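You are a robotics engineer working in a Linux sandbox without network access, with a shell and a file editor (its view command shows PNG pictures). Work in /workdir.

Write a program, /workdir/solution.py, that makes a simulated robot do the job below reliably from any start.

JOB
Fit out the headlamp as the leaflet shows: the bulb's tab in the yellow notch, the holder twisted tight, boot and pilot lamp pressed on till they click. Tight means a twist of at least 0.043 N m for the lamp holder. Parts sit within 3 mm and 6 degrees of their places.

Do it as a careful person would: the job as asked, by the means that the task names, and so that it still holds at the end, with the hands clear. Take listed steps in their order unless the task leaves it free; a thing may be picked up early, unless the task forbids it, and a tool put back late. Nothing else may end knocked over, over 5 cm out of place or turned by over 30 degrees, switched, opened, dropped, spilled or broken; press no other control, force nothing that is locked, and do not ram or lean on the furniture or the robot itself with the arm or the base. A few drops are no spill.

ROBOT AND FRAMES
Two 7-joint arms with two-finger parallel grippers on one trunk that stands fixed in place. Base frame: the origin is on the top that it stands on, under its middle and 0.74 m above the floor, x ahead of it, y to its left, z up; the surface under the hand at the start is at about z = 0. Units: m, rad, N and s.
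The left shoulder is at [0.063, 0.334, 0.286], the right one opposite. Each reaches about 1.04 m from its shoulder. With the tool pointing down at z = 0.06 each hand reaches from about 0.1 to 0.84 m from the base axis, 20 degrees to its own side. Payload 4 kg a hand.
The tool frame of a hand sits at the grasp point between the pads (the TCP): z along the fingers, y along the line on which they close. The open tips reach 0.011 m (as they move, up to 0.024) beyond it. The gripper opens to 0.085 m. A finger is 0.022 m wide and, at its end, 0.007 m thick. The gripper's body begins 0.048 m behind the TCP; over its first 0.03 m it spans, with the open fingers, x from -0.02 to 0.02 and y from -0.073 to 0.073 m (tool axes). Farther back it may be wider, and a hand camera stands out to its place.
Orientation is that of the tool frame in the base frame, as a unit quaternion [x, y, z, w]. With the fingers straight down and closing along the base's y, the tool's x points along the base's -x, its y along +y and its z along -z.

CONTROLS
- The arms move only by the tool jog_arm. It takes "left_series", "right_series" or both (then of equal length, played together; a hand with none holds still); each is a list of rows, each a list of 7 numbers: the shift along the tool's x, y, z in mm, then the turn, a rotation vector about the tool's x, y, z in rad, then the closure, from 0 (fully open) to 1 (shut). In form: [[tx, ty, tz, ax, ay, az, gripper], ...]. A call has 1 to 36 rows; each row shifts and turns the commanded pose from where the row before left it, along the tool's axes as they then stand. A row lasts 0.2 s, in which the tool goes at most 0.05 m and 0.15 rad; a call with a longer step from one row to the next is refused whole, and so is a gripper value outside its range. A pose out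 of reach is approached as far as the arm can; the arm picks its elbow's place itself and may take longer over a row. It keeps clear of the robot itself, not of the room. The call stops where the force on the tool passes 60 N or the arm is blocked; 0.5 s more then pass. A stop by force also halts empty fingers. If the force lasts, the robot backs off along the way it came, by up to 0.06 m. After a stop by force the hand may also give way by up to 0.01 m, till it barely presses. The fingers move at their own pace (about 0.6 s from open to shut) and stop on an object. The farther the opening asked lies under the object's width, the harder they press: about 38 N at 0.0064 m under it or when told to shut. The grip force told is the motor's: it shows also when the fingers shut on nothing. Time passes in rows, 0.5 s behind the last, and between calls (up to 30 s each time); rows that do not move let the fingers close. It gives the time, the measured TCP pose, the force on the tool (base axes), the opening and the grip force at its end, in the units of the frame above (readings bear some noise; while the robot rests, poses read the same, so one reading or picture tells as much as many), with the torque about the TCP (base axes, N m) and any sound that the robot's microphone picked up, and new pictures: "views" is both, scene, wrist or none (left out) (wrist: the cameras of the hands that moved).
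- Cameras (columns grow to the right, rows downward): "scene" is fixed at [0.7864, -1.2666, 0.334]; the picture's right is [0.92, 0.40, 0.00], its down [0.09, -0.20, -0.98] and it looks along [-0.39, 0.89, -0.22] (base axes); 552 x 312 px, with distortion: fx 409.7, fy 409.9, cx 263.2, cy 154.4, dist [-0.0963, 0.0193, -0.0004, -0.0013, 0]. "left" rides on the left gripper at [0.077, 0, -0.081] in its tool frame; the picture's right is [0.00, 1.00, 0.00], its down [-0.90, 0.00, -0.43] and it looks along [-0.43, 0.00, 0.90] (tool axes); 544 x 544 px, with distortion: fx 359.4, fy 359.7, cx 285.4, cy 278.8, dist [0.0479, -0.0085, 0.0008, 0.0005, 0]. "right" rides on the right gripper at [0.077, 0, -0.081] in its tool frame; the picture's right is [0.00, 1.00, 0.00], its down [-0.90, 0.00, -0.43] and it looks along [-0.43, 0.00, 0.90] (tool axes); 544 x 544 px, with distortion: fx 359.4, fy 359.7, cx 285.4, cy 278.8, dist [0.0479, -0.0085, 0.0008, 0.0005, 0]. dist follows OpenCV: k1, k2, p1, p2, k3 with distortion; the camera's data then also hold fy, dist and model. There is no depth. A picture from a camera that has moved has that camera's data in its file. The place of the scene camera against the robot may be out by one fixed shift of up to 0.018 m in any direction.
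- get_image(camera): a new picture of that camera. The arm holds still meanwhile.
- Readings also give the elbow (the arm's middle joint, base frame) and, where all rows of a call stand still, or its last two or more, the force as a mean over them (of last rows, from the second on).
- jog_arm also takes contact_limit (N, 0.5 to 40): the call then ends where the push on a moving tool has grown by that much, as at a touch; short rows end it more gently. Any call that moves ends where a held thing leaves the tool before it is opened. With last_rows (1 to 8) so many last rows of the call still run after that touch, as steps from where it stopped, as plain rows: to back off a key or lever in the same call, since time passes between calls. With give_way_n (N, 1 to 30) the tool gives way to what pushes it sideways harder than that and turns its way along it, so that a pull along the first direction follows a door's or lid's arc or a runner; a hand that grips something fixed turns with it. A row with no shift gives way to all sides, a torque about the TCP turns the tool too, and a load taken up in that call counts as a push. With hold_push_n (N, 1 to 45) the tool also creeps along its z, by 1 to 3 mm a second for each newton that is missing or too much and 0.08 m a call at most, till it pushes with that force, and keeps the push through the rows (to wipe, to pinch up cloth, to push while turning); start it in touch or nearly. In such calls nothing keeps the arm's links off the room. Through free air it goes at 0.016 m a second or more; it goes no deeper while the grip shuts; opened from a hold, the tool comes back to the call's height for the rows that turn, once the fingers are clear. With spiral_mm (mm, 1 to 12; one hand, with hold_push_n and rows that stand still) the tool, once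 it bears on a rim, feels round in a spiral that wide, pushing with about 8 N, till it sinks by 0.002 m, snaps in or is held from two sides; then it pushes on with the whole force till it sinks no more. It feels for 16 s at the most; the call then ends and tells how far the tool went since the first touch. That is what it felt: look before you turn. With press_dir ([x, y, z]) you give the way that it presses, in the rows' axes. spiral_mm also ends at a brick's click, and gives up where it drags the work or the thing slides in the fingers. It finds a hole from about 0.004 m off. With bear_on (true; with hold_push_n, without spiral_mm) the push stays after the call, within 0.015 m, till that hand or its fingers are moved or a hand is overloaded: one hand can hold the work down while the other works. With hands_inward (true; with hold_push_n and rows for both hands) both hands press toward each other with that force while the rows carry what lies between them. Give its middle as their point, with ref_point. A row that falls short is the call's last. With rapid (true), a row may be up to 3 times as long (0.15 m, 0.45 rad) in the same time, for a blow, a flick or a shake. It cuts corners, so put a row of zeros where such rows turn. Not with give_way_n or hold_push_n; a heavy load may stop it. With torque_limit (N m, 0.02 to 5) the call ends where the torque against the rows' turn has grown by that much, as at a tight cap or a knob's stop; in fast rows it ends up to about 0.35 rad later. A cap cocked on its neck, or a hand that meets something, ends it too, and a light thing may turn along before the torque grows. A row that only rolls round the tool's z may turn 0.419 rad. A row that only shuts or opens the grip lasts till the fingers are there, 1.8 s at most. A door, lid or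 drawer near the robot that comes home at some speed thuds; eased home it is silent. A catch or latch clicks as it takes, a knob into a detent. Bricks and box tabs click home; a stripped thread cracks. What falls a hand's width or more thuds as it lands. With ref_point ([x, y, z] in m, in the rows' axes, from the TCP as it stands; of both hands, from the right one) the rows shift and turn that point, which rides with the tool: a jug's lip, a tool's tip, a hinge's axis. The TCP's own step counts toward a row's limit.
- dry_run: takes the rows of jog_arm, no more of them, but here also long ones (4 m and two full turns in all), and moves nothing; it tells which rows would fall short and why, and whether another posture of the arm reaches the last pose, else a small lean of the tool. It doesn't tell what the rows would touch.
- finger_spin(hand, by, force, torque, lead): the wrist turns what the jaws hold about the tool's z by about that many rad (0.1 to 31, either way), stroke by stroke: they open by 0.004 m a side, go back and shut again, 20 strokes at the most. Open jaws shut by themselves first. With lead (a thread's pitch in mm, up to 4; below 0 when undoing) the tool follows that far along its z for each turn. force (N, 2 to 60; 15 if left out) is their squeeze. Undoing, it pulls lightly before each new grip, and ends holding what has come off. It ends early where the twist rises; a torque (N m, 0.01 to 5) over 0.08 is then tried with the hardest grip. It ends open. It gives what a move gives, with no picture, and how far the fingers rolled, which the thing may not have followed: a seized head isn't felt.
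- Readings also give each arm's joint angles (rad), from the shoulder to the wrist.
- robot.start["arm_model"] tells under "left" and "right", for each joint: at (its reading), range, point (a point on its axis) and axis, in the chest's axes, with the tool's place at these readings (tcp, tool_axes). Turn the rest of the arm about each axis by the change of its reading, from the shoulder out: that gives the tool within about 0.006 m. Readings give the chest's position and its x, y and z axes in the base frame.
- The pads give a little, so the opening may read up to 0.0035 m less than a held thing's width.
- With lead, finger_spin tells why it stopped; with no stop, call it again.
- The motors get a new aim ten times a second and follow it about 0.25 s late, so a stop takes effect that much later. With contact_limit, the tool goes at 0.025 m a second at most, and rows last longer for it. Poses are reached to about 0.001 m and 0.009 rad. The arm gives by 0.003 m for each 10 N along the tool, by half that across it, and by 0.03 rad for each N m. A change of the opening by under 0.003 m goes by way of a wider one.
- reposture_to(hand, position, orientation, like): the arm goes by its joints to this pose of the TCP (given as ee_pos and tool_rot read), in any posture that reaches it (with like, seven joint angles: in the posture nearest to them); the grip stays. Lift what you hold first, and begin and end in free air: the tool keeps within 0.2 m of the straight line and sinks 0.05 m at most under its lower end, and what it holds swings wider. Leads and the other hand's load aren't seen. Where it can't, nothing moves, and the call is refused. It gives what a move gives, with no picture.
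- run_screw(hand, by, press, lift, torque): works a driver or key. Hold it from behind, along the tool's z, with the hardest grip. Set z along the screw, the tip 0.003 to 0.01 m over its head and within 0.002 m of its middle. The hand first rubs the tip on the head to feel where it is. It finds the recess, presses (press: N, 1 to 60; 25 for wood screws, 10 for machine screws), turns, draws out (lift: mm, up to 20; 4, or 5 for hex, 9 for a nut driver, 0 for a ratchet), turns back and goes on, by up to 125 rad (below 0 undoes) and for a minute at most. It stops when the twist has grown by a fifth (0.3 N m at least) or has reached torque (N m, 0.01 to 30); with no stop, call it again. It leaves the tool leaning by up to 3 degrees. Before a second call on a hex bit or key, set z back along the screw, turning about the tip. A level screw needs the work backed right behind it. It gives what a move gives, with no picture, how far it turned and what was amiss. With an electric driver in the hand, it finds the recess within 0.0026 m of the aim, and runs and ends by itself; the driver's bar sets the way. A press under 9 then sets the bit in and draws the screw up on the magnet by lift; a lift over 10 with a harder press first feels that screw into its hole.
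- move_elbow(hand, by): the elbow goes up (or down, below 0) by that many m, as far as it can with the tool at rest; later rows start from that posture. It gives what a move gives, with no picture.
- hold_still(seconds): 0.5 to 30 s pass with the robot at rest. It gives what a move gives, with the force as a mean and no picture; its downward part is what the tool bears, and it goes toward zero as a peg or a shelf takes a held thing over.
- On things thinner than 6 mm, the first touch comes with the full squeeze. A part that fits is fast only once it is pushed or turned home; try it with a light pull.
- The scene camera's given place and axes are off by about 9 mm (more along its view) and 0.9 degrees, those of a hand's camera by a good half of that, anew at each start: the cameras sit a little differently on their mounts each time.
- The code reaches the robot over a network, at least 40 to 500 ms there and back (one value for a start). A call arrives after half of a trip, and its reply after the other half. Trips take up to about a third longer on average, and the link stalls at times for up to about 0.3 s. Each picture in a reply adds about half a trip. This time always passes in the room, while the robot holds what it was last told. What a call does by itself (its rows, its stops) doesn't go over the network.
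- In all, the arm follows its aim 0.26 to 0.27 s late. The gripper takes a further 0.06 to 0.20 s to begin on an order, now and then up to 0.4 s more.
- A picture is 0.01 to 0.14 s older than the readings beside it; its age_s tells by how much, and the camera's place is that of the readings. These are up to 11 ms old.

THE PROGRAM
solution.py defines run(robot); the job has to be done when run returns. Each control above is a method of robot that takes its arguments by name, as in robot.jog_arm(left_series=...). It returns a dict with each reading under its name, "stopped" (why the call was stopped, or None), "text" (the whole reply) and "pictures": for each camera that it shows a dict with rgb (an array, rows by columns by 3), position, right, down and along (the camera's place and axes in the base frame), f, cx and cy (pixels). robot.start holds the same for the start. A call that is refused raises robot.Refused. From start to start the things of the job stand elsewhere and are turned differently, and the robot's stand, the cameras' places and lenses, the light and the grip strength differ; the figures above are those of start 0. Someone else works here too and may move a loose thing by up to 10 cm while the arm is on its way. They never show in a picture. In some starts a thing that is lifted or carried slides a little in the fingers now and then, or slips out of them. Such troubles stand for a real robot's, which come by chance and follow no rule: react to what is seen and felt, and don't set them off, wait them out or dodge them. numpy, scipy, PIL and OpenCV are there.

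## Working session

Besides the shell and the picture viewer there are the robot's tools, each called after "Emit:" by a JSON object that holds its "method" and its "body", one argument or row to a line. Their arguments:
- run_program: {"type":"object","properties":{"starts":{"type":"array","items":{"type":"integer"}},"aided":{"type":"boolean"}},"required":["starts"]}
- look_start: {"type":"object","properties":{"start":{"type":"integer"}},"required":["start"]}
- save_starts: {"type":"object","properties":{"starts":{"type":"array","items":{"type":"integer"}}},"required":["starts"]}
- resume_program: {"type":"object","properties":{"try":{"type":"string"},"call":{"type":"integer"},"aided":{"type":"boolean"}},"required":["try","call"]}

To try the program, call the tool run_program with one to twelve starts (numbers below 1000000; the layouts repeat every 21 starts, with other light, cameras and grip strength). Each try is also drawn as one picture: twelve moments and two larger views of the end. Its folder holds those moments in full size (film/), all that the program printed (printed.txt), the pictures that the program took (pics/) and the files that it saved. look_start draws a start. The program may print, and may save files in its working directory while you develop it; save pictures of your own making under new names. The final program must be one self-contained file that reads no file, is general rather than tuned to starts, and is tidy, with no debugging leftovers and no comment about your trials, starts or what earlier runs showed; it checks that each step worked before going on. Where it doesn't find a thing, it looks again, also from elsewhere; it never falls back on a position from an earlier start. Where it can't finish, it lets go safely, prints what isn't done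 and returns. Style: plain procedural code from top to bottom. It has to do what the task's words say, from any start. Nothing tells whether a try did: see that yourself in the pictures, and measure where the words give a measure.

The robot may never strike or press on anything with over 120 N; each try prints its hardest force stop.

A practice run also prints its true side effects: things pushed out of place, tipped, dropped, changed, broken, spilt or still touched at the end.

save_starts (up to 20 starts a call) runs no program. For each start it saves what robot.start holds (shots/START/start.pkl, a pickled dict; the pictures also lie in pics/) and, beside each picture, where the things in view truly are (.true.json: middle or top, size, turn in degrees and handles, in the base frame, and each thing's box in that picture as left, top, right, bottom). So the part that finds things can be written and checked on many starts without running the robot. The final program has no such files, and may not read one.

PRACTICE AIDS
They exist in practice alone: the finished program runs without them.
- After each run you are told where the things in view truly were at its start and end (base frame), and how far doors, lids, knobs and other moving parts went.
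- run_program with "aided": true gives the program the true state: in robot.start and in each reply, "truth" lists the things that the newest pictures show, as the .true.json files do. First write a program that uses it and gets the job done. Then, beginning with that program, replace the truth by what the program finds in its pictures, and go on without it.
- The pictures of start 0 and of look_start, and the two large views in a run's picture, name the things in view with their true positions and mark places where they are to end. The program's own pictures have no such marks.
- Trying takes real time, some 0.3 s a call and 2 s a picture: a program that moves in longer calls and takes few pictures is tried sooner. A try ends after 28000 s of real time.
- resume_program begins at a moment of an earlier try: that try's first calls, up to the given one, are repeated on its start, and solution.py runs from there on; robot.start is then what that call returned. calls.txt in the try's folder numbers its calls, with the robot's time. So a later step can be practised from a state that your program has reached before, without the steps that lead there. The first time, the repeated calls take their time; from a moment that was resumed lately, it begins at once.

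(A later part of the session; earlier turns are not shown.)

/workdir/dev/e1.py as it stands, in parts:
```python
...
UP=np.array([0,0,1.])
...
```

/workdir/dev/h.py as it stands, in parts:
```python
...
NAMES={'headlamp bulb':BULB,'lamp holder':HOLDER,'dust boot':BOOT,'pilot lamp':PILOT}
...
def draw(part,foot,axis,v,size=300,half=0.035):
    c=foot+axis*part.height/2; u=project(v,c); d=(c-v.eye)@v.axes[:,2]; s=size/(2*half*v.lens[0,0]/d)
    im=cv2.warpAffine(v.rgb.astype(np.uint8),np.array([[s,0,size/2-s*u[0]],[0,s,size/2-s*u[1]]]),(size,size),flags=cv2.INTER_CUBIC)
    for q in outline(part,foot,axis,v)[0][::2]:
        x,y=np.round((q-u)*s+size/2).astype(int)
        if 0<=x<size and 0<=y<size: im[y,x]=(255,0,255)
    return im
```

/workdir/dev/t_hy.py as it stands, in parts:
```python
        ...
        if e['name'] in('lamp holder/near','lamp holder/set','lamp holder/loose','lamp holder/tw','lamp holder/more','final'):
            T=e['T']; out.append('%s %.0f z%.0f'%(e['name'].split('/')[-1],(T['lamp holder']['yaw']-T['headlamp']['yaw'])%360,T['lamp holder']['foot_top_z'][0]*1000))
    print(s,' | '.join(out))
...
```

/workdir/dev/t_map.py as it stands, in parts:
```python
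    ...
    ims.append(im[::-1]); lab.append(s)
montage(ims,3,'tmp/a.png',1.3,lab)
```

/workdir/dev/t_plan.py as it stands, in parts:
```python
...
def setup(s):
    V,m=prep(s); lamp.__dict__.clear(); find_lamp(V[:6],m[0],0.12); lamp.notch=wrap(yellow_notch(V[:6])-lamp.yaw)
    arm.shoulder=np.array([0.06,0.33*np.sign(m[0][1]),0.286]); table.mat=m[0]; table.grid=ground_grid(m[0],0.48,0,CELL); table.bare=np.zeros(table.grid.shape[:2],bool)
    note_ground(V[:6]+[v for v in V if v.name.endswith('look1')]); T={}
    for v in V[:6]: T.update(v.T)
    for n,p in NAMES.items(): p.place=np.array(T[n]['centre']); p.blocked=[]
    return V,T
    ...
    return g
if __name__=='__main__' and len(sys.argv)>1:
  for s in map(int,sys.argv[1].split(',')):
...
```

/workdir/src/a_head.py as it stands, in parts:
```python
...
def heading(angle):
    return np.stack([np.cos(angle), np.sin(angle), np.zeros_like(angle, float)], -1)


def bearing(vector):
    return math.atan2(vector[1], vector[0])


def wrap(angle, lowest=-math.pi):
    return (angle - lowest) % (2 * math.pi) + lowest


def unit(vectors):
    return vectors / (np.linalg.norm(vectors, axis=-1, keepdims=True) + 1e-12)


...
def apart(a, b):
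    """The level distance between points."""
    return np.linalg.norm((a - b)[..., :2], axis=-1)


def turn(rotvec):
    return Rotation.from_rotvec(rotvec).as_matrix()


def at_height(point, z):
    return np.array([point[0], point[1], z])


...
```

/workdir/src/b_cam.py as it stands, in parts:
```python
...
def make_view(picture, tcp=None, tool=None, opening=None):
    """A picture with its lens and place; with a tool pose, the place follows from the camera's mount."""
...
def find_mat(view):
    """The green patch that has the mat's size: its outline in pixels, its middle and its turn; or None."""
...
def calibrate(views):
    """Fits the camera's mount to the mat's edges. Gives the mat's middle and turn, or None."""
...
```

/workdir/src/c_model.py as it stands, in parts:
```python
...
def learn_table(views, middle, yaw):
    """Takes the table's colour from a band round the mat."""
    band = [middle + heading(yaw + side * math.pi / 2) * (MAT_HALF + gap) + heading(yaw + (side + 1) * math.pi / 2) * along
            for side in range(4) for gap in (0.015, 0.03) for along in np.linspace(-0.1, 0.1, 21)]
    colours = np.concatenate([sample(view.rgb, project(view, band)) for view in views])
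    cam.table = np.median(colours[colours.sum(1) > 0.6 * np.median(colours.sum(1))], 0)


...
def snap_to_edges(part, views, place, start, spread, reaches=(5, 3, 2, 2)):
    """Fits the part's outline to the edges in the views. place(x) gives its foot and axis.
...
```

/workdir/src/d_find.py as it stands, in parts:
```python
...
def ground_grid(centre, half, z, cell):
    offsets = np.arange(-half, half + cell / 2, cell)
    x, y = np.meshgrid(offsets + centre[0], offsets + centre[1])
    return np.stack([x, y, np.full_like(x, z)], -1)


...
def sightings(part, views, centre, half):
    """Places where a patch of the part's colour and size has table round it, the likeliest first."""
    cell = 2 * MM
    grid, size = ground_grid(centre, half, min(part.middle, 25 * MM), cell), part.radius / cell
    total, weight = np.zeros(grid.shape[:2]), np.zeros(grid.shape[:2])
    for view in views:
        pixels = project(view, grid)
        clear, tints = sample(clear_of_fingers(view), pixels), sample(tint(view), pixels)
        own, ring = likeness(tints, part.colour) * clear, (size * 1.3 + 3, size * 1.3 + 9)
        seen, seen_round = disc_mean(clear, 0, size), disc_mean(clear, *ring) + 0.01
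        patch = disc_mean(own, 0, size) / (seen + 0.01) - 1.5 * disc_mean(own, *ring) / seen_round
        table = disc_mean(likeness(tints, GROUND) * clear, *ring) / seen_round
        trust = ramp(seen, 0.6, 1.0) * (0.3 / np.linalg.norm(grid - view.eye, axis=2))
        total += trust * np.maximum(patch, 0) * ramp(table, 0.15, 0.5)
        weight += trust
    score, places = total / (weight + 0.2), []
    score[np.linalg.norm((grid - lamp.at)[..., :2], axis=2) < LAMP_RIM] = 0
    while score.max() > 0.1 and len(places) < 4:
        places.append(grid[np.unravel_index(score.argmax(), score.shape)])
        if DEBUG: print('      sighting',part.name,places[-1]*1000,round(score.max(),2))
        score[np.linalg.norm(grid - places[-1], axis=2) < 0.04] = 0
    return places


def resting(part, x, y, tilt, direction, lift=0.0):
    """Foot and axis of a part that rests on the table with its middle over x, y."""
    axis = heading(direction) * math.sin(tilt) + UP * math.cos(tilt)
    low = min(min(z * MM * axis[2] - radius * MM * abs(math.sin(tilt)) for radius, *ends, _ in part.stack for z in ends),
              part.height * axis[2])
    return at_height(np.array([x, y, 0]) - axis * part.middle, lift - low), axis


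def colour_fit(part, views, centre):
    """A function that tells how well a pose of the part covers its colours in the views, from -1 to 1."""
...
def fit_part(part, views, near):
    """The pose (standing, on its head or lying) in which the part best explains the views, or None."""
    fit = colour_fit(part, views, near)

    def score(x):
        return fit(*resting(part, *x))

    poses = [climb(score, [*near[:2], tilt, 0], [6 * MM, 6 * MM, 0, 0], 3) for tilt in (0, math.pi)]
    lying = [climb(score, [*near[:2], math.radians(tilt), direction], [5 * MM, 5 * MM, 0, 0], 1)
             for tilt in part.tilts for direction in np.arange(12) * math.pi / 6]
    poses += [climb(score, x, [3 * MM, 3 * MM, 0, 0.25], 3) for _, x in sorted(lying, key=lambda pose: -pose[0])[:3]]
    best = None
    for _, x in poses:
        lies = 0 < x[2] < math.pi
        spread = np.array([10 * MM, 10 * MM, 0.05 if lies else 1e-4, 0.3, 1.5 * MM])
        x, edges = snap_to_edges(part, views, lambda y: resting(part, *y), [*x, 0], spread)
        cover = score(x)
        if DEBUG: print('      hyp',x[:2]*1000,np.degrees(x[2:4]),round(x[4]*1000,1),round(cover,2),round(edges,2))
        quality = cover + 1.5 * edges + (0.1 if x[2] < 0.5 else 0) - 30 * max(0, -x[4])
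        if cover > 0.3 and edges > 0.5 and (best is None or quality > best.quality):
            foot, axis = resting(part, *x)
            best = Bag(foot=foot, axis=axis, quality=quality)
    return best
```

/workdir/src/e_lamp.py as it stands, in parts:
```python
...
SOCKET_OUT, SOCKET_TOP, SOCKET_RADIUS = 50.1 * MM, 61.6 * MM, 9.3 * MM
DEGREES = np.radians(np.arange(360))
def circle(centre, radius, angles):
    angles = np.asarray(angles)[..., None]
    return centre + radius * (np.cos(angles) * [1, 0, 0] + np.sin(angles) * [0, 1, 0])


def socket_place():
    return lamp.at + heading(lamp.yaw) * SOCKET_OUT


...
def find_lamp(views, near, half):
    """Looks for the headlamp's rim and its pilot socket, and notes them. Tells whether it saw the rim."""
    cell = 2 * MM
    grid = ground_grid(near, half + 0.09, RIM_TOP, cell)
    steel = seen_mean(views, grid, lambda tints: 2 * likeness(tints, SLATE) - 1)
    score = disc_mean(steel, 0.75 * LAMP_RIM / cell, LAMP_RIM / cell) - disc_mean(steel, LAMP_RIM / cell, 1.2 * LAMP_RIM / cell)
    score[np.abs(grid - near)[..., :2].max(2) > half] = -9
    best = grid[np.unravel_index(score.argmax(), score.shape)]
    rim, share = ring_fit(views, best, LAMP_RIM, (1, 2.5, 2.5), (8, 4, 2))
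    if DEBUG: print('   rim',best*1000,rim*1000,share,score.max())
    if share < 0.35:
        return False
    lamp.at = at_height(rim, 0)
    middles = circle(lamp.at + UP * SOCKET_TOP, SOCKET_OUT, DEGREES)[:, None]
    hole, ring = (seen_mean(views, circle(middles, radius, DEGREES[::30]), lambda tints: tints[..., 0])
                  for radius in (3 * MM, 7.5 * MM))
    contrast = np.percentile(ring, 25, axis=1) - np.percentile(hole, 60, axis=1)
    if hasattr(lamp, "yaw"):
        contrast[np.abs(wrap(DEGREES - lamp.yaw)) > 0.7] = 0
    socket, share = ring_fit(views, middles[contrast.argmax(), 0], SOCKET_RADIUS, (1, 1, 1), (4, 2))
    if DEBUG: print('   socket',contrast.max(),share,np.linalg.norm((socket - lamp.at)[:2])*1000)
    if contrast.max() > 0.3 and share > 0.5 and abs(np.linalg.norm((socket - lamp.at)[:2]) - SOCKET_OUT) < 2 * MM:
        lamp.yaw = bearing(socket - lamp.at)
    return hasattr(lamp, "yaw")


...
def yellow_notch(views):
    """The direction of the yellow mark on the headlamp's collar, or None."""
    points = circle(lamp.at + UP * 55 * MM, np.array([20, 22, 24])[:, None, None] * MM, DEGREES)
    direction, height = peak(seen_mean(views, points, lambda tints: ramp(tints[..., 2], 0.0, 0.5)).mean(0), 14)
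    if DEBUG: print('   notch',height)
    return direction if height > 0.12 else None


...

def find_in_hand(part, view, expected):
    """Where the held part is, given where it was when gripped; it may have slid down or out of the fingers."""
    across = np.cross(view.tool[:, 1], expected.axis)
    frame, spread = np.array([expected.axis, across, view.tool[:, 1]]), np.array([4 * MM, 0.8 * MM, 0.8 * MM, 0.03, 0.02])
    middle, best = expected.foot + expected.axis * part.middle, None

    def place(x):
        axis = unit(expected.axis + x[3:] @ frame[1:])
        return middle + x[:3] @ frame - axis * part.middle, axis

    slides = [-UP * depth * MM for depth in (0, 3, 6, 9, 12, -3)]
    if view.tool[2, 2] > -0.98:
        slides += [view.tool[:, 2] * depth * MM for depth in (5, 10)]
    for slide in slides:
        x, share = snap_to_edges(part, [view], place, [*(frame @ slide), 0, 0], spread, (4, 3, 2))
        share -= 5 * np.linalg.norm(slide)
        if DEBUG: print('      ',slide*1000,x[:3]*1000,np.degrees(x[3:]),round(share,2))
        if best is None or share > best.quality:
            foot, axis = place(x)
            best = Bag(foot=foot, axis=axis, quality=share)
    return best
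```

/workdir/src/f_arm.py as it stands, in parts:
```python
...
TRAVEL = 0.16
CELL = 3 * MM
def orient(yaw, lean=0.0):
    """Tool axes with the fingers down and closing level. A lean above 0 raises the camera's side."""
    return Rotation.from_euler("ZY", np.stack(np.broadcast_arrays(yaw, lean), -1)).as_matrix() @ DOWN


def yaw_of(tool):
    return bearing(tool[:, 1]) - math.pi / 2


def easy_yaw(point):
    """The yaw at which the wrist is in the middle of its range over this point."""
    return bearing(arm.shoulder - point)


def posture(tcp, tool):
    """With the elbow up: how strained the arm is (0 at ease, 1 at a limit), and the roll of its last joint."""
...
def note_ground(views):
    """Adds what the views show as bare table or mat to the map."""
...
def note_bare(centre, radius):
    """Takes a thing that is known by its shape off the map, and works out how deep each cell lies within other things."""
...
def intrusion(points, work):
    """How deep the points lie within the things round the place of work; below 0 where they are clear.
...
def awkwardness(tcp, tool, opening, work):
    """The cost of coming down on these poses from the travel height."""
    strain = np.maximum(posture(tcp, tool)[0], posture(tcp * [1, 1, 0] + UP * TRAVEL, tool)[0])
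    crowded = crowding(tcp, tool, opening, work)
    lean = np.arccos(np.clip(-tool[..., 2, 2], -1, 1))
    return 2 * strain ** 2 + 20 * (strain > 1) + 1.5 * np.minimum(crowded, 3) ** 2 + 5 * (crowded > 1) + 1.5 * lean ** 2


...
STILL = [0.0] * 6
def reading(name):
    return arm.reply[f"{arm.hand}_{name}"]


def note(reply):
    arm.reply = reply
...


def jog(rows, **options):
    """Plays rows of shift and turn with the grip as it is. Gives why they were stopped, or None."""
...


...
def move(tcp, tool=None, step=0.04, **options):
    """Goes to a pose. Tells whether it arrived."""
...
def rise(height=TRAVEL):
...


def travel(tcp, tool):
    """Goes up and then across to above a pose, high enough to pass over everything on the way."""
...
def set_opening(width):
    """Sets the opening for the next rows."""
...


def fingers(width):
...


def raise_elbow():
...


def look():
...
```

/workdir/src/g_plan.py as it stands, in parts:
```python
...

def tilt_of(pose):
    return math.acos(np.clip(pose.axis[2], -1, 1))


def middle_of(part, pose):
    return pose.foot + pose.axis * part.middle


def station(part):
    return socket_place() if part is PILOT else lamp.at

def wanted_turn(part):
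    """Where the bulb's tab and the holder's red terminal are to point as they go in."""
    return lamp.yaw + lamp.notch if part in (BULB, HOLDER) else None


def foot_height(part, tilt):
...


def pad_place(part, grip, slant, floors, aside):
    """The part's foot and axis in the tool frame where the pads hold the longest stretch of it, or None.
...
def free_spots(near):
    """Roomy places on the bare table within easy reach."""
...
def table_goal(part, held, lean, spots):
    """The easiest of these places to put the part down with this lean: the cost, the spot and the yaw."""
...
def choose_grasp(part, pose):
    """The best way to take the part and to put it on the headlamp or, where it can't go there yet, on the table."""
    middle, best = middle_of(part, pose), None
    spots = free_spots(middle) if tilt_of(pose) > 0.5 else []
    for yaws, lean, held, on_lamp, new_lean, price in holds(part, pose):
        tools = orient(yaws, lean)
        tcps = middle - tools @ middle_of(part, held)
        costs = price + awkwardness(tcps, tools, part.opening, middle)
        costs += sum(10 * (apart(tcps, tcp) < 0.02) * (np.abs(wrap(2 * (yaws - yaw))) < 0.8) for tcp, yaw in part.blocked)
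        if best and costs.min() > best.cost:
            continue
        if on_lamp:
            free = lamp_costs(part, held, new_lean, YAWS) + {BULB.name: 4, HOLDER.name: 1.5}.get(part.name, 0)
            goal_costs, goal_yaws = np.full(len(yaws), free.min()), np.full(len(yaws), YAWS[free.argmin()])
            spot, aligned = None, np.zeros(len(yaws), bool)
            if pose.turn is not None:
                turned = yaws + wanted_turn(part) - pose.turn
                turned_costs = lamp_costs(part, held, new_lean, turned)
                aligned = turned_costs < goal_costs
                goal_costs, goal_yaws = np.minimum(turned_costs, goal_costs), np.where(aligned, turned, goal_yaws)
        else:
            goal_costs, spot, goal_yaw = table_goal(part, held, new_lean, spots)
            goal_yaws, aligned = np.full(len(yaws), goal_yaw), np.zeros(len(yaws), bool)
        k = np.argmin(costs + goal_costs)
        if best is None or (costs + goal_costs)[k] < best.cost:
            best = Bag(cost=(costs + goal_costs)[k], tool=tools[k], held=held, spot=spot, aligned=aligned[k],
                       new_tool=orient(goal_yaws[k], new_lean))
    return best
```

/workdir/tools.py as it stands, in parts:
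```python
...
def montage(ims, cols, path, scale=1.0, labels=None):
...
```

```bash
cd /workdir; python - <<'E'
s=open('src/e_lamp.py').read()
s=s.replace('''    if share < 0.35:
        return False
    lamp.at = at_height(rim, 0)
''','''    if share < 0.35:
        return False
    lamp.yaw_known = lamp.yaw_known and apart(rim, lamp.at) < 8 * MM
    lamp.at = at_height(rim, 0)
''')
s=s.replace('if hasattr(lamp, "yaw"):','if lamp.yaw_known:').replace('''abs(np.linalg.norm((socket - lamp.at)[:2]) - SOCKET_OUT) < 2 * MM:
        lamp.yaw = bearing(socket - lamp.at)
    return hasattr(lamp, "yaw")''','''abs(apart(socket, lamp.at) - SOCKET_OUT) < 2 * MM:
        lamp.yaw, lamp.yaw_known = bearing(socket - lamp.at), True
    return lamp.yaw_known''').replace("Tells whether it saw the rim.","Tells whether both are known.")
s=s.replace('''def find_in_hand(part''','''def part_turn(part, views, pose, expected=None):
    """How a nearly upright bulb or holder is turned; None for the other parts, which look the same all round."""
    if tilt_of(pose) > 0.5 or part not in (BULB, HOLDER):
        return None
    return (bulb_turn if part is BULB else holder_turn)(views, pose, expected)


def station(part):
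    return socket_place() if part is PILOT else lamp.at


def find_on_lamp(part, views):
    """The part's pose where it sits on or in its place on the headlamp, or None."""
    shape, best = Bag(**{**vars(part), "stack": part.stack[part.sunk:]}), None
    middle = station(part) + UP * (part.home + part.middle)
    cover_of, spread = colour_fit(shape, views, middle), np.array([2 * MM, 2 * MM, 4 * MM, 0.05, 0.05])

    def place(x):
        axis = unit(np.array([x[3], x[4], 1]))
        return middle + x[:3] - axis * part.middle, axis

    for lift in (0, 4, 8, 14):
        x, edges = snap_to_edges(shape, views, place, [0, 0, lift * MM, 0, 0], spread)
        foot, axis = place(x)
        cover = cover_of(foot, axis)
        if DEBUG: print('      on lamp',lift,x[:3]*1000,np.degrees(x[3:]),round(cover,2),round(edges,2))
        if cover > 0.3 and edges > 0.5 and (best is None or cover + 1.5 * edges > best.quality):
            best = Bag(foot=foot, axis=axis, quality=cover + 1.5 * edges, shape=shape)
    return best


def find_again(part, view, pose):
    """Corrects the level place of a part from a closer view. Tells whether it is still there."""
    shift, edges = snap_to_edges(pose.shape, [view], lambda x: (pose.foot + [*x, 0], pose.axis), [0, 0], np.full(2, 5 * MM))
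    pose.foot = pose.foot + [*shift, 0]
    cover = colour_fit(pose.shape, [view], middle_of(part, pose))(pose.foot, pose.axis)
    if DEBUG: print('      again',shift*1000,round(cover,2),round(edges,2))
    return edges > 0.4 and cover > 0.15 and np.linalg.norm(shift) < 5 * MM


def find_in_hand(part''')
open('src/e_lamp.py','w').write(s)

s=open('src/g_plan.py').read()
a=s.index('def tilt_of'); b=s.index('def wanted_turn')
s=s[:a]+s[b:]
s=s.replace("tool=tools[k], held=held,","tool=tools[k], held=held,")
open('src/g_plan.py','w').write(s)

s=open('src/d_find.py').read()
s=s.replace('''def resting(part''','''def tilt_of(pose):
    return math.acos(np.clip(pose.axis[2], -1, 1))


def middle_of(part, pose):
    return pose.foot + pose.axis * part.middle


def resting(part''')
s=s.replace("score[np.linalg.norm((grid - lamp.at)[..., :2], axis=2) < LAMP_RIM] = 0","score[apart(grid, lamp.at) < LAMP_RIM] = 0")
s=s.replace("score[np.linalg.norm(grid - places[-1], axis=2) < 0.04] = 0","score[apart(grid, places[-1]) < 0.04] = 0")
s=s.replace("best = Bag(foot=foot, axis=axis, quality=quality)","best = Bag(foot=foot, axis=axis, quality=quality, shape=part)")
s=s.replace("0.3, 1.5 * MM])","0.3, 2.5 * MM])")
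open('src/d_find.py','w').write(s)

s=open('src/f_arm.py').read()
s=s.replace('''    strain = np.maximum(posture(tcp, tool)[0], posture(tcp * [1, 1, 0] + UP * TRAVEL, tool)[0])
''','''    strain, roll = posture(tcp, tool)
    strain = np.maximum(strain, posture(tcp * [1, 1, 0] + UP * TRAVEL, tool)[0])
''').replace('''    return 2 * strain ** 2 + 20 * (strain > 1) + 1.5 * np.minimum(crowded, 3) ** 2 + 5 * (crowded > 1) + 1.5 * lean ** 2''',
'''    return (2 * strain ** 2 + 20 * (strain > 1) + 1.5 * np.minimum(crowded, 3) ** 2 + 5 * (crowded > 1)
            + 1.5 * lean ** 2 + 0.02 * roll ** 2)''')
open('src/f_arm.py','w').write(s)
E
cat > src/h_look.py <<'E'

# ---------------------------------------------------------------- looking for things

def choose_arm(robot):
    """Takes the arm on the mat's side. Gives the mat's rough place, or None."""
    arm.robot, arm.closure, arm.load = robot, 0.0, None
    cam.at = np.array([0.077, 0, -0.081])
    cam.axes = turn([0, -math.atan2(0.43, 0.9), 0]) @ turn(UP * math.pi / 2)
    pictures = robot.start["pictures"]
    mats = [mat for name in ("left", "right", "scene") if (mat := find_mat(make_view(pictures[name])))]
    for hand, lean, yaw in itertools.product(("right", "left"), (0, 0.4), (0, -1.2, 1.2, -2.3, 2.3)):
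        if not mats:
            use_arm(hand)
            if rise(0.31) and move(arm.tcp, orient(easy_yaw(arm.tcp) + yaw, lean)) and (mat := find_mat(look())):
                mats.append(mat)
    if mats:
        use_arm("left" if mats[0].middle[1] > 0 else "right")
    return mats[0].middle if mats else None


def use_arm(hand):
    start = arm.robot.start
    arm.hand, arm.shoulder = hand, at_height(start["arm_model"][hand]["point"][0], start["chest position"][2])
    note(getattr(arm, "reply", start))


def survey(middle):
    """Six views from high over a point, all round it."""
    views, way = [], -math.copysign(1, posture(arm.tcp, arm.tool)[1])
    set_opening(0.085)
    rise(0.3)
    for k, (height, aside) in enumerate(((0.3, 0.05), (0.23, -0.04), (0.28, -0.06), (0.23, 0.04), (0.28, 0.06), (0.24, -0.05))):
        tool = orient(easy_yaw(middle) + way * math.radians(52 * k - 130), 0.15 * (k % 2))
        move(at_height(middle, height) + tool[:, 1] * aside, tool)
        views.append(look())
        if k == 2:
            raise_elbow()
    return views


def get_bearings(middle):
    """Calibrates the camera, and finds the headlamp, its notch, the free table and the parts. Tells whether it did."""
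    for _ in range(3):
        views = survey(middle)
        mat = calibrate(views)
        if mat is None:
            middle = next((seen.middle for view in views if (seen := find_mat(view))), middle)
            continue
        learn_table(views, *mat)
        table.mat = middle = lamp.at = mat[0]
        lamp.yaw_known = False
        if find_lamp(views, middle, 0.15) and (notch := yellow_notch(views)) is not None:
            lamp.notch = notch - lamp.yaw
            table.grid = ground_grid(middle, 0.5, 0, CELL)
            table.bare = np.zeros(table.grid.shape[:2], bool)
            note_ground(views)
            for part in PARTS:
                part.place = next(iter(sightings(part, views, middle, 0.45)), None)
            return True
    return False


def look_round(point, sides=(-50, 50)):
    """Close views of a point, with the wrist turned by so many degrees from the middle of its range."""
    out, distance = -heading(easy_yaw(point)), apart(point, arm.shoulder)
    lean = math.asin(np.clip((distance - np.clip(distance, 0.27, 0.62)) / 0.45, -0.6, 0.6))
    views, roll = [], math.degrees(posture(arm.tcp, arm.tool)[1])
    for degrees in sorted(sides, key=lambda side: abs(side - roll)):
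        travel(point - out * 0.14 * math.tan(lean), turn(np.cross(out, UP) * lean) @ orient(easy_yaw(point) + math.radians(degrees)))
        views.append(look())
    note_ground(views)
    return views


def see_lamp():
    """Finds the headlamp from where the hand is, or else from higher up. Tells whether it did."""
    if find_lamp([look()], lamp.at, 0.12):
        return True
    views = []
    for degrees in (-60, 60):
        rise(0.24)
        move(at_height(lamp.at, 0.24), orient(easy_yaw(lamp.at) + math.radians(degrees)))
        views.append(look())
    return find_lamp(views, lamp.at, 0.2)


def locate_on_lamp(part):
    for sides in ((-50, 50), (-110, 0, 110)):
        views = look_round(lamp.at, sides)
        find_lamp(views, lamp.at, 0.12)
        if pose := find_on_lamp(part, views):
            pose.views, pose.on_lamp = views, True
            return pose
    return None


def locate_near(part, places):
    """Looks at each of these places, and follows up what it sees from there."""
    for _ in range(len(places) + 2):
        if not places:
            break
        near = places.pop(0)
        views = look_round(near)
        for spot in sightings(part, views, near, 0.16)[:3]:
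            pose = fit_part(part, views, spot)
            if pose and apart(spot, near) < 0.05:
                pose.views, pose.on_lamp = views, False
                return pose
            if pose:
                places.insert(0, spot)
                break
    return None


def locate(part):
    """The part's pose and turn, looked for where it was last, then all over the table; or None."""
    set_opening(part.opening)
    known = part.place is not None
    pose = locate_on_lamp(part) if known and apart(part.place, station(part)) < 0.03 else None
    pose = pose or known and locate_near(part, [part.place, part.place])
    if not pose:
        views = survey(table.mat)
        find_lamp(views, lamp.at, 0.15)
        ring = [place for place in circle(table.mat, 0.24, DEGREES[::40]) if intrusion(place[None], place) < 0.02]
        pose = locate_near(part, sightings(part, views, table.mat, 0.48)[:3]) or locate_on_lamp(part) or locate_near(part, ring)
    if not pose:
        return None
    part.place = middle_of(part, pose)
    pose.turn = part_turn(part, pose.views, pose)
    if part is BULB and pose.turn is None and tilt_of(pose) < 0.5:
        pose.turn = part_turn(part, pose.views + look_round(part.place, (-130, 130)), pose)
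    for share in (0.2, 0.5, 0.8):
        note_bare(pose.foot + pose.axis * part.height * share, part.radius + 4 * MM)
    return pose
E
cat > src/i_steps.py <<'E'

# ---------------------------------------------------------------- handling a part

TIGHT = 0.07


def pick(part, pose, tool, held):
    """Comes down over the part, watching that it stays there, and grips it. Tells whether it has it."""
    def grip_point():
        return middle_of(part, pose) - tool @ middle_of(part, held)

    set_opening(part.opening)
    travel(grip_point(), tool)
    move(grip_point() + UP * 0.045, tool, contact_limit=None)
    if not find_again(part, look(), pose):
        return False
    move(grip_point(), tool, step=0.012, contact_limit=4)
    if np.linalg.norm(arm.tcp - grip_point()) > 4 * MM:
        part.blocked.append((grip_point(), yaw_of(tool)))
        return False
    if not find_again(part, look(), pose):
        return False
    if np.linalg.norm(arm.tcp - grip_point()) > 1.5 * MM:
        move(grip_point(), tool, step=0.004, contact_limit=4)
    fingers(held.width - 11 * MM)
    if abs(reading("opening") - held.width) > 4 * MM:
        fingers(part.opening)
        return False
    middle = arm.tool.T @ (middle_of(part, pose) - arm.tcp) * [1, 0, 1]
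    held.axis = unit(arm.tool.T @ pose.axis * [1, 0, 1])
    held.foot = middle - held.axis * part.middle
    held.turn = None if pose.turn is None else pose.turn - yaw_of(arm.tool)
    arm.load = part, held
    return True


def holding(part, held):
    """Tells whether the part is still between the fingers, and notes where it was last."""
    if arm.load:
        part.place = at_height(arm.tcp, 0)
        if reading("opening") < held.width - 5 * MM:
            arm.load = None
    return arm.load is not None


def let_go(part):
    fingers(part.opening)
    arm.load = None
    rise()


def check_hold(part, held):
    """Looks whether the part has slid or turned in the fingers, and brings held up to date. Gives the view."""
    view = look()
    pose = find_in_hand(part, view, Bag(foot=arm.tcp + arm.tool @ held.foot, axis=arm.tool @ held.axis))
    if pose.quality > 0.6:
        held.foot, held.axis = arm.tool.T @ (pose.foot - arm.tcp), arm.tool.T @ pose.axis
        if held.turn is not None and tilt_of(pose) < 0.5:
            held.turn = part_turn(part, [view], pose, held.turn + yaw_of(arm.tool)) - yaw_of(arm.tool)
    return view


def slant_of(held):
    return math.atan2(-held.axis[0], -held.axis[2])


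def set_down(part, held, spot, tool):
    """Puts the held part on the table with the tilt that it has in this tool pose."""
    tilt = slant_of(held) + math.atan2(tool[2, 0], -tool[2, 2])
    travel(spot, tool)
    for height in (0.03, 6 * MM):
        if not holding(part, held):
            return
        check_hold(part, held)
        tool = orient(yaw_of(tool), wrap(tilt - slant_of(held)))
        foot = at_height(spot - tool @ held.axis * part.middle, foot_height(part, tilt) + height)
        move(foot - tool @ held.foot, tool, contact_limit=3 if height < 0.01 else None)
    if not arm.reply["stopped"]:
        move(arm.aim[0] - UP * 0.014, step=1 * MM, contact_limit=1.5)
    let_go(part)
    part.place = spot


def lamp_pose(part, held, grasp, height):
    """The tool pose that holds the part upright over its place with its foot at this height."""
    tool = orient(wanted_turn(part) - held.turn if grasp.aligned else yaw_of(grasp.new_tool), -slant_of(held))
    return station(part) + UP * (height + part.middle) - tool @ middle_of(part, held), tool


def line_up(part, held, grasp):
    """Brings the part to just over its place, by looking at both. Tells whether it got there."""
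    for _ in range(5):
        move(*lamp_pose(part, held, grasp, part.entry))
        if not holding(part, held):
            return False
        if not find_lamp([check_hold(part, held)], lamp.at, 0.01) and abs(slant_of(held)) < 0.5:
            return False
        tcp, tool = lamp_pose(part, held, grasp, part.entry)
        askew = Rotation.from_matrix(tool.T @ arm.tool).magnitude()
        if apart(tcp + tool @ held.foot, arm.tcp + arm.tool @ held.foot) < 1 * MM and askew < 0.035:
            break
    return True


def push(part, force, **options):
    """Presses straight down with this force, and notes a click."""
    jog([STILL] * 9, hold_push_n=force, press_dir=(arm.tool.T @ -UP).tolist(), **options)
    sounds = [line for line in arm.reply["text"].splitlines() if line.startswith("heard")]
    part.fast = part.fast or part in (BOOT, PILOT) and any("snap" in line or "click" in line for line in sounds)


def press_home(part):
    """Presses the boot or the pilot lamp harder until it clicks."""
    for force in (18, 26):
        if not part.fast:
            push(part, force)


def insert(part, held, grasp):
    """Carries the part to the headlamp, lowers it into its place and lets go. Tells whether it is out of the hand."""
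    def proud():
        return (arm.tcp + arm.tool @ held.foot)[2] - part.seat

    for attempt in range(4):
        tcp, tool = lamp_pose(part, held, grasp, part.entry)
        travel(tcp, orient(yaw_of(tool), np.clip(-slant_of(held), -0.45, 0.45)))
        if not holding(part, held):
            return True
        if not see_lamp():
            return False
        check_hold(part, held)
        tcp, tool = lamp_pose(part, held, grasp, part.entry)
        if apart(tcp, arm.tcp) > 0.015 or abs(slant_of(held)) > 0.45:
            travel(tcp, tool)
        if not line_up(part, held, grasp):
            continue
        free = move(*lamp_pose(part, held, grasp, part.seat + 12 * MM), step=0.012, contact_limit=6)
        if free and part is BULB and grasp.aligned:
            check_hold(part, held)
            move(arm.aim[0], lamp_pose(part, held, grasp, 0)[1] if False else None)
        push(part, part.push, **({"spiral_mm": 3} if attempt and not free else {}))
        if not part.fast and proud() > 5 * MM and holding(part, held):
            check_hold(part, held)
        if part.fast or proud() < 6 * MM:
            if part in (BOOT, PILOT):
                press_home(part)
            let_go(part)
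            part.place = station(part)
            return True
    return not holding(part, held)


def tighten(pose):
    """Grips the holder where it sits and twists it clockwise, under a push, until it resists enough."""
    held = pad_place(HOLDER, HOLDER.grips[0], 0, [(0, HOLDER.tips)], 0)
    if not pick(HOLDER, pose, orient(easy_yaw(lamp.at) + math.radians(105)), held):
        return
    start = yaw_of(arm.tool)
    if not HOLDER.twisted:
        jog([STILL] * 2 + [[0, 0, 0, 0, 0, 0.2]] * 14, hold_push_n=HOLDER.push, torque_limit=0.25)
    HOLDER.twisted = True
    while not HOLDER.fast and wrap(start - yaw_of(arm.tool), -0.5) < 3.8 and holding(HOLDER, held):
        before = yaw_of(arm.tool)
        if jog([[0, 0, 0, 0, 0, 0.025]] * 20, hold_push_n=HOLDER.push, torque_limit=TIGHT):
            jog([[0, 0, 0, 0, 0, 0.02]] + [STILL] * 4, hold_push_n=HOLDER.push)
            HOLDER.fast = reading("ft_torque")[2] > TIGHT
        if abs(wrap(before - yaw_of(arm.tool))) < 0.005:
            break
    let_go(HOLDER)


def is_home(part, pose):
    """Whether the part sits finished in its place."""
    off = np.linalg.norm(middle_of(part, pose) - station(part) - UP * (part.home + part.middle))
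    if DEBUG: print('      home?',part.name,(middle_of(part, pose) - station(part) - UP * (part.home + part.middle))*1000,round(np.degrees(tilt_of(pose)),1),part.fast, None if pose.turn is None else round(np.degrees(wrap(pose.turn-wanted_turn(part)))))
    if not pose.on_lamp or off > 2.5 * MM or tilt_of(pose) > math.radians(5):
        return False
    if part is BULB:
        return pose.turn is not None and abs(wrap(pose.turn - wanted_turn(part))) < math.radians(4)
    return part.fast


def fit(part):
    """Finds the part and does whatever it needs next, until it is home. Tells whether it is."""
    for _ in range(10):
        rise()
        raise_elbow()
        pose = locate(part)
        if pose is None:
            print(f"The {part.name} is nowhere to be seen.")
            return False
        if is_home(part, pose):
            return True
        sits = pose.on_lamp and part is not BULB and pose.foot[2] < part.seat + 6 * MM and tilt_of(pose) < 0.15
        if sits and part is HOLDER:
            HOLDER.fast = False
            tighten(pose)
            continue
        grasp = choose_grasp(part, pose)
        if grasp and grasp.cost > 5:
            look_round(part.place, (-130, 0, 130))
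            grasp = choose_grasp(part, pose)
        if DEBUG: print('   grasp',part.name,round(grasp.cost,1),'spot',grasp.spot,grasp.aligned,round(np.degrees(slant_of(grasp.held))))
        if not grasp or not pick(part, pose, grasp.tool, grasp.held):
            continue
        if sits:
            press_home(part)
            let_go(part)
        elif grasp.spot is not None:
            set_down(part, grasp.held, grasp.spot, grasp.new_tool)
        elif not insert(part, grasp.held, grasp):
            return False
    return False


def put_away():
    """Sets down whatever is in the hand, and leaves the hand open and clear."""
    if arm.load:
        part, held = arm.load
        lean = float(np.clip(-slant_of(held), -0.6, 1.1))
        _, spot, yaw = table_goal(part, held, lean, free_spots(arm.tcp))
        set_down(part, held, spot, orient(yaw, lean))
    rise(0.2)


def run(robot):
    left = list(PARTS)
    for part in PARTS:
        part.place, part.blocked, part.fast, part.twisted = None, [], False, False
    try:
        middle = choose_arm(robot)
        if middle is not None and get_bearings(middle):
            while left and fit(left[0]):
                print(f"The {left.pop(0).name} is fitted.")
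        else:
            print("The headlamp is nowhere to be seen.")
    except robot.Refused as refusal:
        print(f"The robot refused a move: {refusal}")
    put_away()
    if left:
        print("Not done: " + ", ".join(part.name for part in left) + ".")
E
python - <<'E'
s=open('/workdir/src/i_steps.py').read()
s=s.replace("    move(grip_point() + UP * 0.045, tool, contact_limit=None)\n","    move(grip_point() + UP * 0.045, tool)\n")
s=s.replace("        move(foot - tool @ held.foot, tool, contact_limit=3 if height < 0.01 else None)\n","        move(foot - tool @ held.foot, tool, **({\"contact_limit\": 3} if height < 0.01 else {}))\n")
s=s.replace("            move(arm.aim[0], lamp_pose(part, held, grasp, 0)[1] if False else None)\n","            move(*lamp_pose(part, held, grasp, part.seat + 8 * MM), contact_limit=4)\n")
open('/workdir/src/i_steps.py','w').write(s)
E
cat > dev/t_false.py <<'E'
exec(open('/workdir/dev/t_plan.py').read().split("if __name__")[0].replace("lamp.__dict__.clear();","lamp.at=m[0]; lamp.yaw_known=False;"))
for s in map(int,sys.argv[1].split(',')):
    V,T=setup(s); print(s)
    for n,part in NAMES.items():
        vs=[v for v in V if v.name in(n+'/look1',n+'/look2')][:2]; out=[]
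        c=np.array(vs[0].T[n]['centre'])
        for p2 in PARTS:
            for spot in sightings(p2,vs,c,0.16)[:3]:
                ps=fit_part(p2,vs,spot); tn=min(vs[0].T.values(),key=lambda t:apart(np.array(t['centre']),spot) if 'centre' in t else 9)
                if ps: out.append('%s as %s %.2f%s'%(tn['name'].split()[-1],p2.name.split()[0],ps.quality,'' if NAMES.get(tn['name']) is p2 else ' FALSE'))
        print('  ',n,out)
    for n,part in NAMES.items():
        out=[]
        for k,v in enumerate(V):
            if v.name.split('/')[-1] in('up','neck','loose'):
                find_lamp([v],lamp.at,0.05); ps=find_on_lamp(part,[v]); t=v.T.get(n)
                there=t is not None and t['foot_top_z'][0]>0.025
                if ps or there: out.append('%s:%s%s'%(v.name.split()[-1][:9],None if ps is None else '%.2f'%ps.quality,'' if there else ' FALSE'))
        print('   on lamp',n,out)
E
(python dev/t_false.py 2,4,10 > tmp/o1.txt &  python dev/t_false.py 12,16,8 > tmp/o2.txt; wait; cat tmp/o1.txt tmp/o2.txt) 2>&1
```

```text
2
   headlamp bulb ['bulb as bulb 2.38', 'lamp as pilot 3.54']
   lamp holder ['holder as lamp 2.11', 'boot as dust 2.09']
   dust boot ['boot as dust 1.84']
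   pilot lamp ['lamp as pilot 2.74']
   on lamp headlamp bulb ['bulb/up:1.79', 'holder/lo:None', 'holder/up:None', 'boot/up:None', 'lamp/up:None']
   on lamp lamp holder ['holder/lo:2.29', 'holder/up:2.14', 'boot/up:1.71', 'lamp/up:None']
   on lamp dust boot ['boot/up:1.98', 'lamp/up:2.25']
   on lamp pilot lamp ['lamp/up:2.66']
4
   headlamp bulb ['bulb as bulb 2.41', 'lamp as pilot 3.58']
   lamp holder ['holder as lamp 2.26']
   dust boot ['boot as dust 2.05']
   pilot lamp ['lamp as pilot 2.62']
   on lamp headlamp bulb ['bulb/up:2.17', 'holder/lo:None', 'holder/up:None', 'boot/up:None', 'lamp/up:None']
   on lamp lamp holder ['holder/lo:2.35', 'holder/up:2.22', 'boot/up:1.97', 'lamp/up:None']
   on lamp dust boot ['boot/up:2.01', 'lamp/up:2.10']
   on lamp pilot lamp ['lamp/up:2.62']
10
   headlamp bulb ['bulb as bulb 2.15', 'bulb as lamp 1.35 FALSE']
   lamp holder ['boot as dust 1.06']
   dust boot ['boot as dust 2.19']
   pilot lamp ['bulb as lamp 1.55 FALSE', 'lamp as pilot 2.62']
   on lamp headlamp bulb ['bulb/up:1.92', 'holder/lo:None', 'holder/up:None', 'boot/up:None', 'lamp/up:None']
   on lamp lamp holder ['holder/lo:2.14', 'holder/up:2.09', 'boot/up:None', 'lamp/up:None']
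   on lamp dust boot ['boot/up:2.01', 'lamp/up:2.21']
   on lamp pilot lamp ['lamp/up:2.62']
12
   headlamp bulb ['bulb as bulb 2.42', 'block as pilot 1.43 FALSE']
   lamp holder ['holder as dust 1.52 FALSE', 'lamp as pilot 2.74']
   dust boot ['boot as dust 2.29']
   pilot lamp ['lamp as pilot 2.63']
   on lamp headlamp bulb ['bulb/up:1.46', 'holder/lo:None', 'holder/up:None', 'boot/up:None', 'lamp/up:None']
   on lamp lamp holder ['holder/lo:2.27', 'holder/up:2.16', 'boot/up:1.41', 'lamp/up:None']
   on lamp dust boot ['boot/up:2.09', 'lamp/up:2.33']
   on lamp pilot lamp ['lamp/up:2.55']
16
   headlamp bulb ['bulb as bulb 2.38']
   lamp holder ['holder as lamp 2.29']
   dust boot ['boot as dust 2.14']
   pilot lamp ['lamp as pilot 1.84']
   on lamp headlamp bulb ['bulb/up:2.06', 'holder/lo:None', 'holder/up:None', 'boot/up:None', 'lamp/up:None']
   on lamp lamp holder ['holder/lo:2.20', 'holder/up:2.14', 'boot/up:1.53', 'lamp/up:None']
   on lamp dust boot ['boot/up:2.08', 'lamp/up:2.36']
   on lamp pilot lamp ['lamp/up:2.57']
8
   headlamp bulb ['bulb as bulb 2.29', 't-shirt as lamp 2.04 FALSE', 't-shirt as lamp 2.33 FALSE']
   lamp holder ['holder as lamp 2.35', 'block as pilot 1.33 FALSE']
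   dust boot ['boot as dust 2.26']
   pilot lamp ['lamp as pilot 2.63']
   on lamp headlamp bulb ['bulb/up:2.30', 'holder/lo:None', 'holder/up:None', 'boot/up:None', 'lamp/up:None']
   on lamp lamp holder ['holder/lo:2.23', 'holder/up:2.23', 'boot/up:1.38', 'lamp/up:None']
   on lamp dust boot ['boot/up:2.11', 'lamp/up:2.19']
   on lamp pilot lamp ['lamp/up:2.58']
```

```bash
cd /workdir; cat > dev/t_false2.py <<'E'
exec(open('/workdir/dev/t_plan.py').read().split("if __name__")[0].replace("lamp.__dict__.clear();","lamp.at=m[0]; lamp.yaw_known=False;"))
ims=[];lab=[]
for s,n,p2 in ((8,'headlamp bulb',HOLDER),(12,'lamp holder',BOOT),(10,'pilot lamp',HOLDER),(12,'headlamp bulb',PILOT)):
    V,T=setup(s)
    vs=[v for v in V if v.name in(n+'/look1',n+'/look2')][:2]; c=np.array(vs[0].T[n]['centre'])
    DEBUG=True; sp=sightings(p2,vs,c,0.16)[:3]; DEBUG=False
    for spot in sp:
        ps=fit_part(p2,vs,spot)
        if ps:
            print(s,p2.name,spot,ps.foot,ps.axis,ps.quality)
            for v in vs: ims.append(draw(p2,ps.foot,ps.axis,v,half=0.07)); lab.append('%d %.2f'%(s,ps.quality))
montage(ims,4,'tmp/a.png',0.9,lab)
E
python dev/t_false2.py
```

```text
      sighting lamp holder [ 165. -222.   12.] 0.5
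      sighting lamp holder [ 103. -350.   12.] 0.2
      sighting lamp holder [ 125. -232.   12.] 0.17
8 lamp holder [ 0.17 -0.22  0.01] [ 0.16 -0.22 -0.  ] [-0. -0.  1.] 2.041515167800664
8 lamp holder [ 0.13 -0.23  0.01] [ 0.16 -0.22 -0.  ] [-0. -0.  1.] 2.3347086760504356
      sighting dust boot [ 699. -761.   14.] 0.29
      sighting dust boot [ 735. -701.   14.] 0.17
      sighting dust boot [ 633. -709.   14.] 0.16
12 dust boot [ 0.7  -0.76  0.01] [ 0.69 -0.76  0.02] [ 0.98 -0.21 -0.  ] 1.5235374136821092
      sighting lamp holder [ 655. -552.   12.] 0.2
      sighting lamp holder [ 429. -562.   12.] 0.18
      sighting lamp holder [ 683. -748.   12.] 0.14
10 lamp holder [ 0.43 -0.56  0.01] [ 0.44 -0.55  0.02] [-0.18  0.92 -0.34] 1.5458383894171028
      sighting pilot lamp [ 239. -535.   25.] 0.4
      sighting pilot lamp [ 339. -371.   25.] 0.18
      sighting pilot lamp [ 311. -335.   25.] 0.17
      sighting pilot lamp [ 347. -421.   25.] 0.11
12 pilot lamp [ 0.24 -0.54  0.03] [ 0.21 -0.57  0.01] [ 0.76 -0.65 -0.  ] 1.4299148122093444
```

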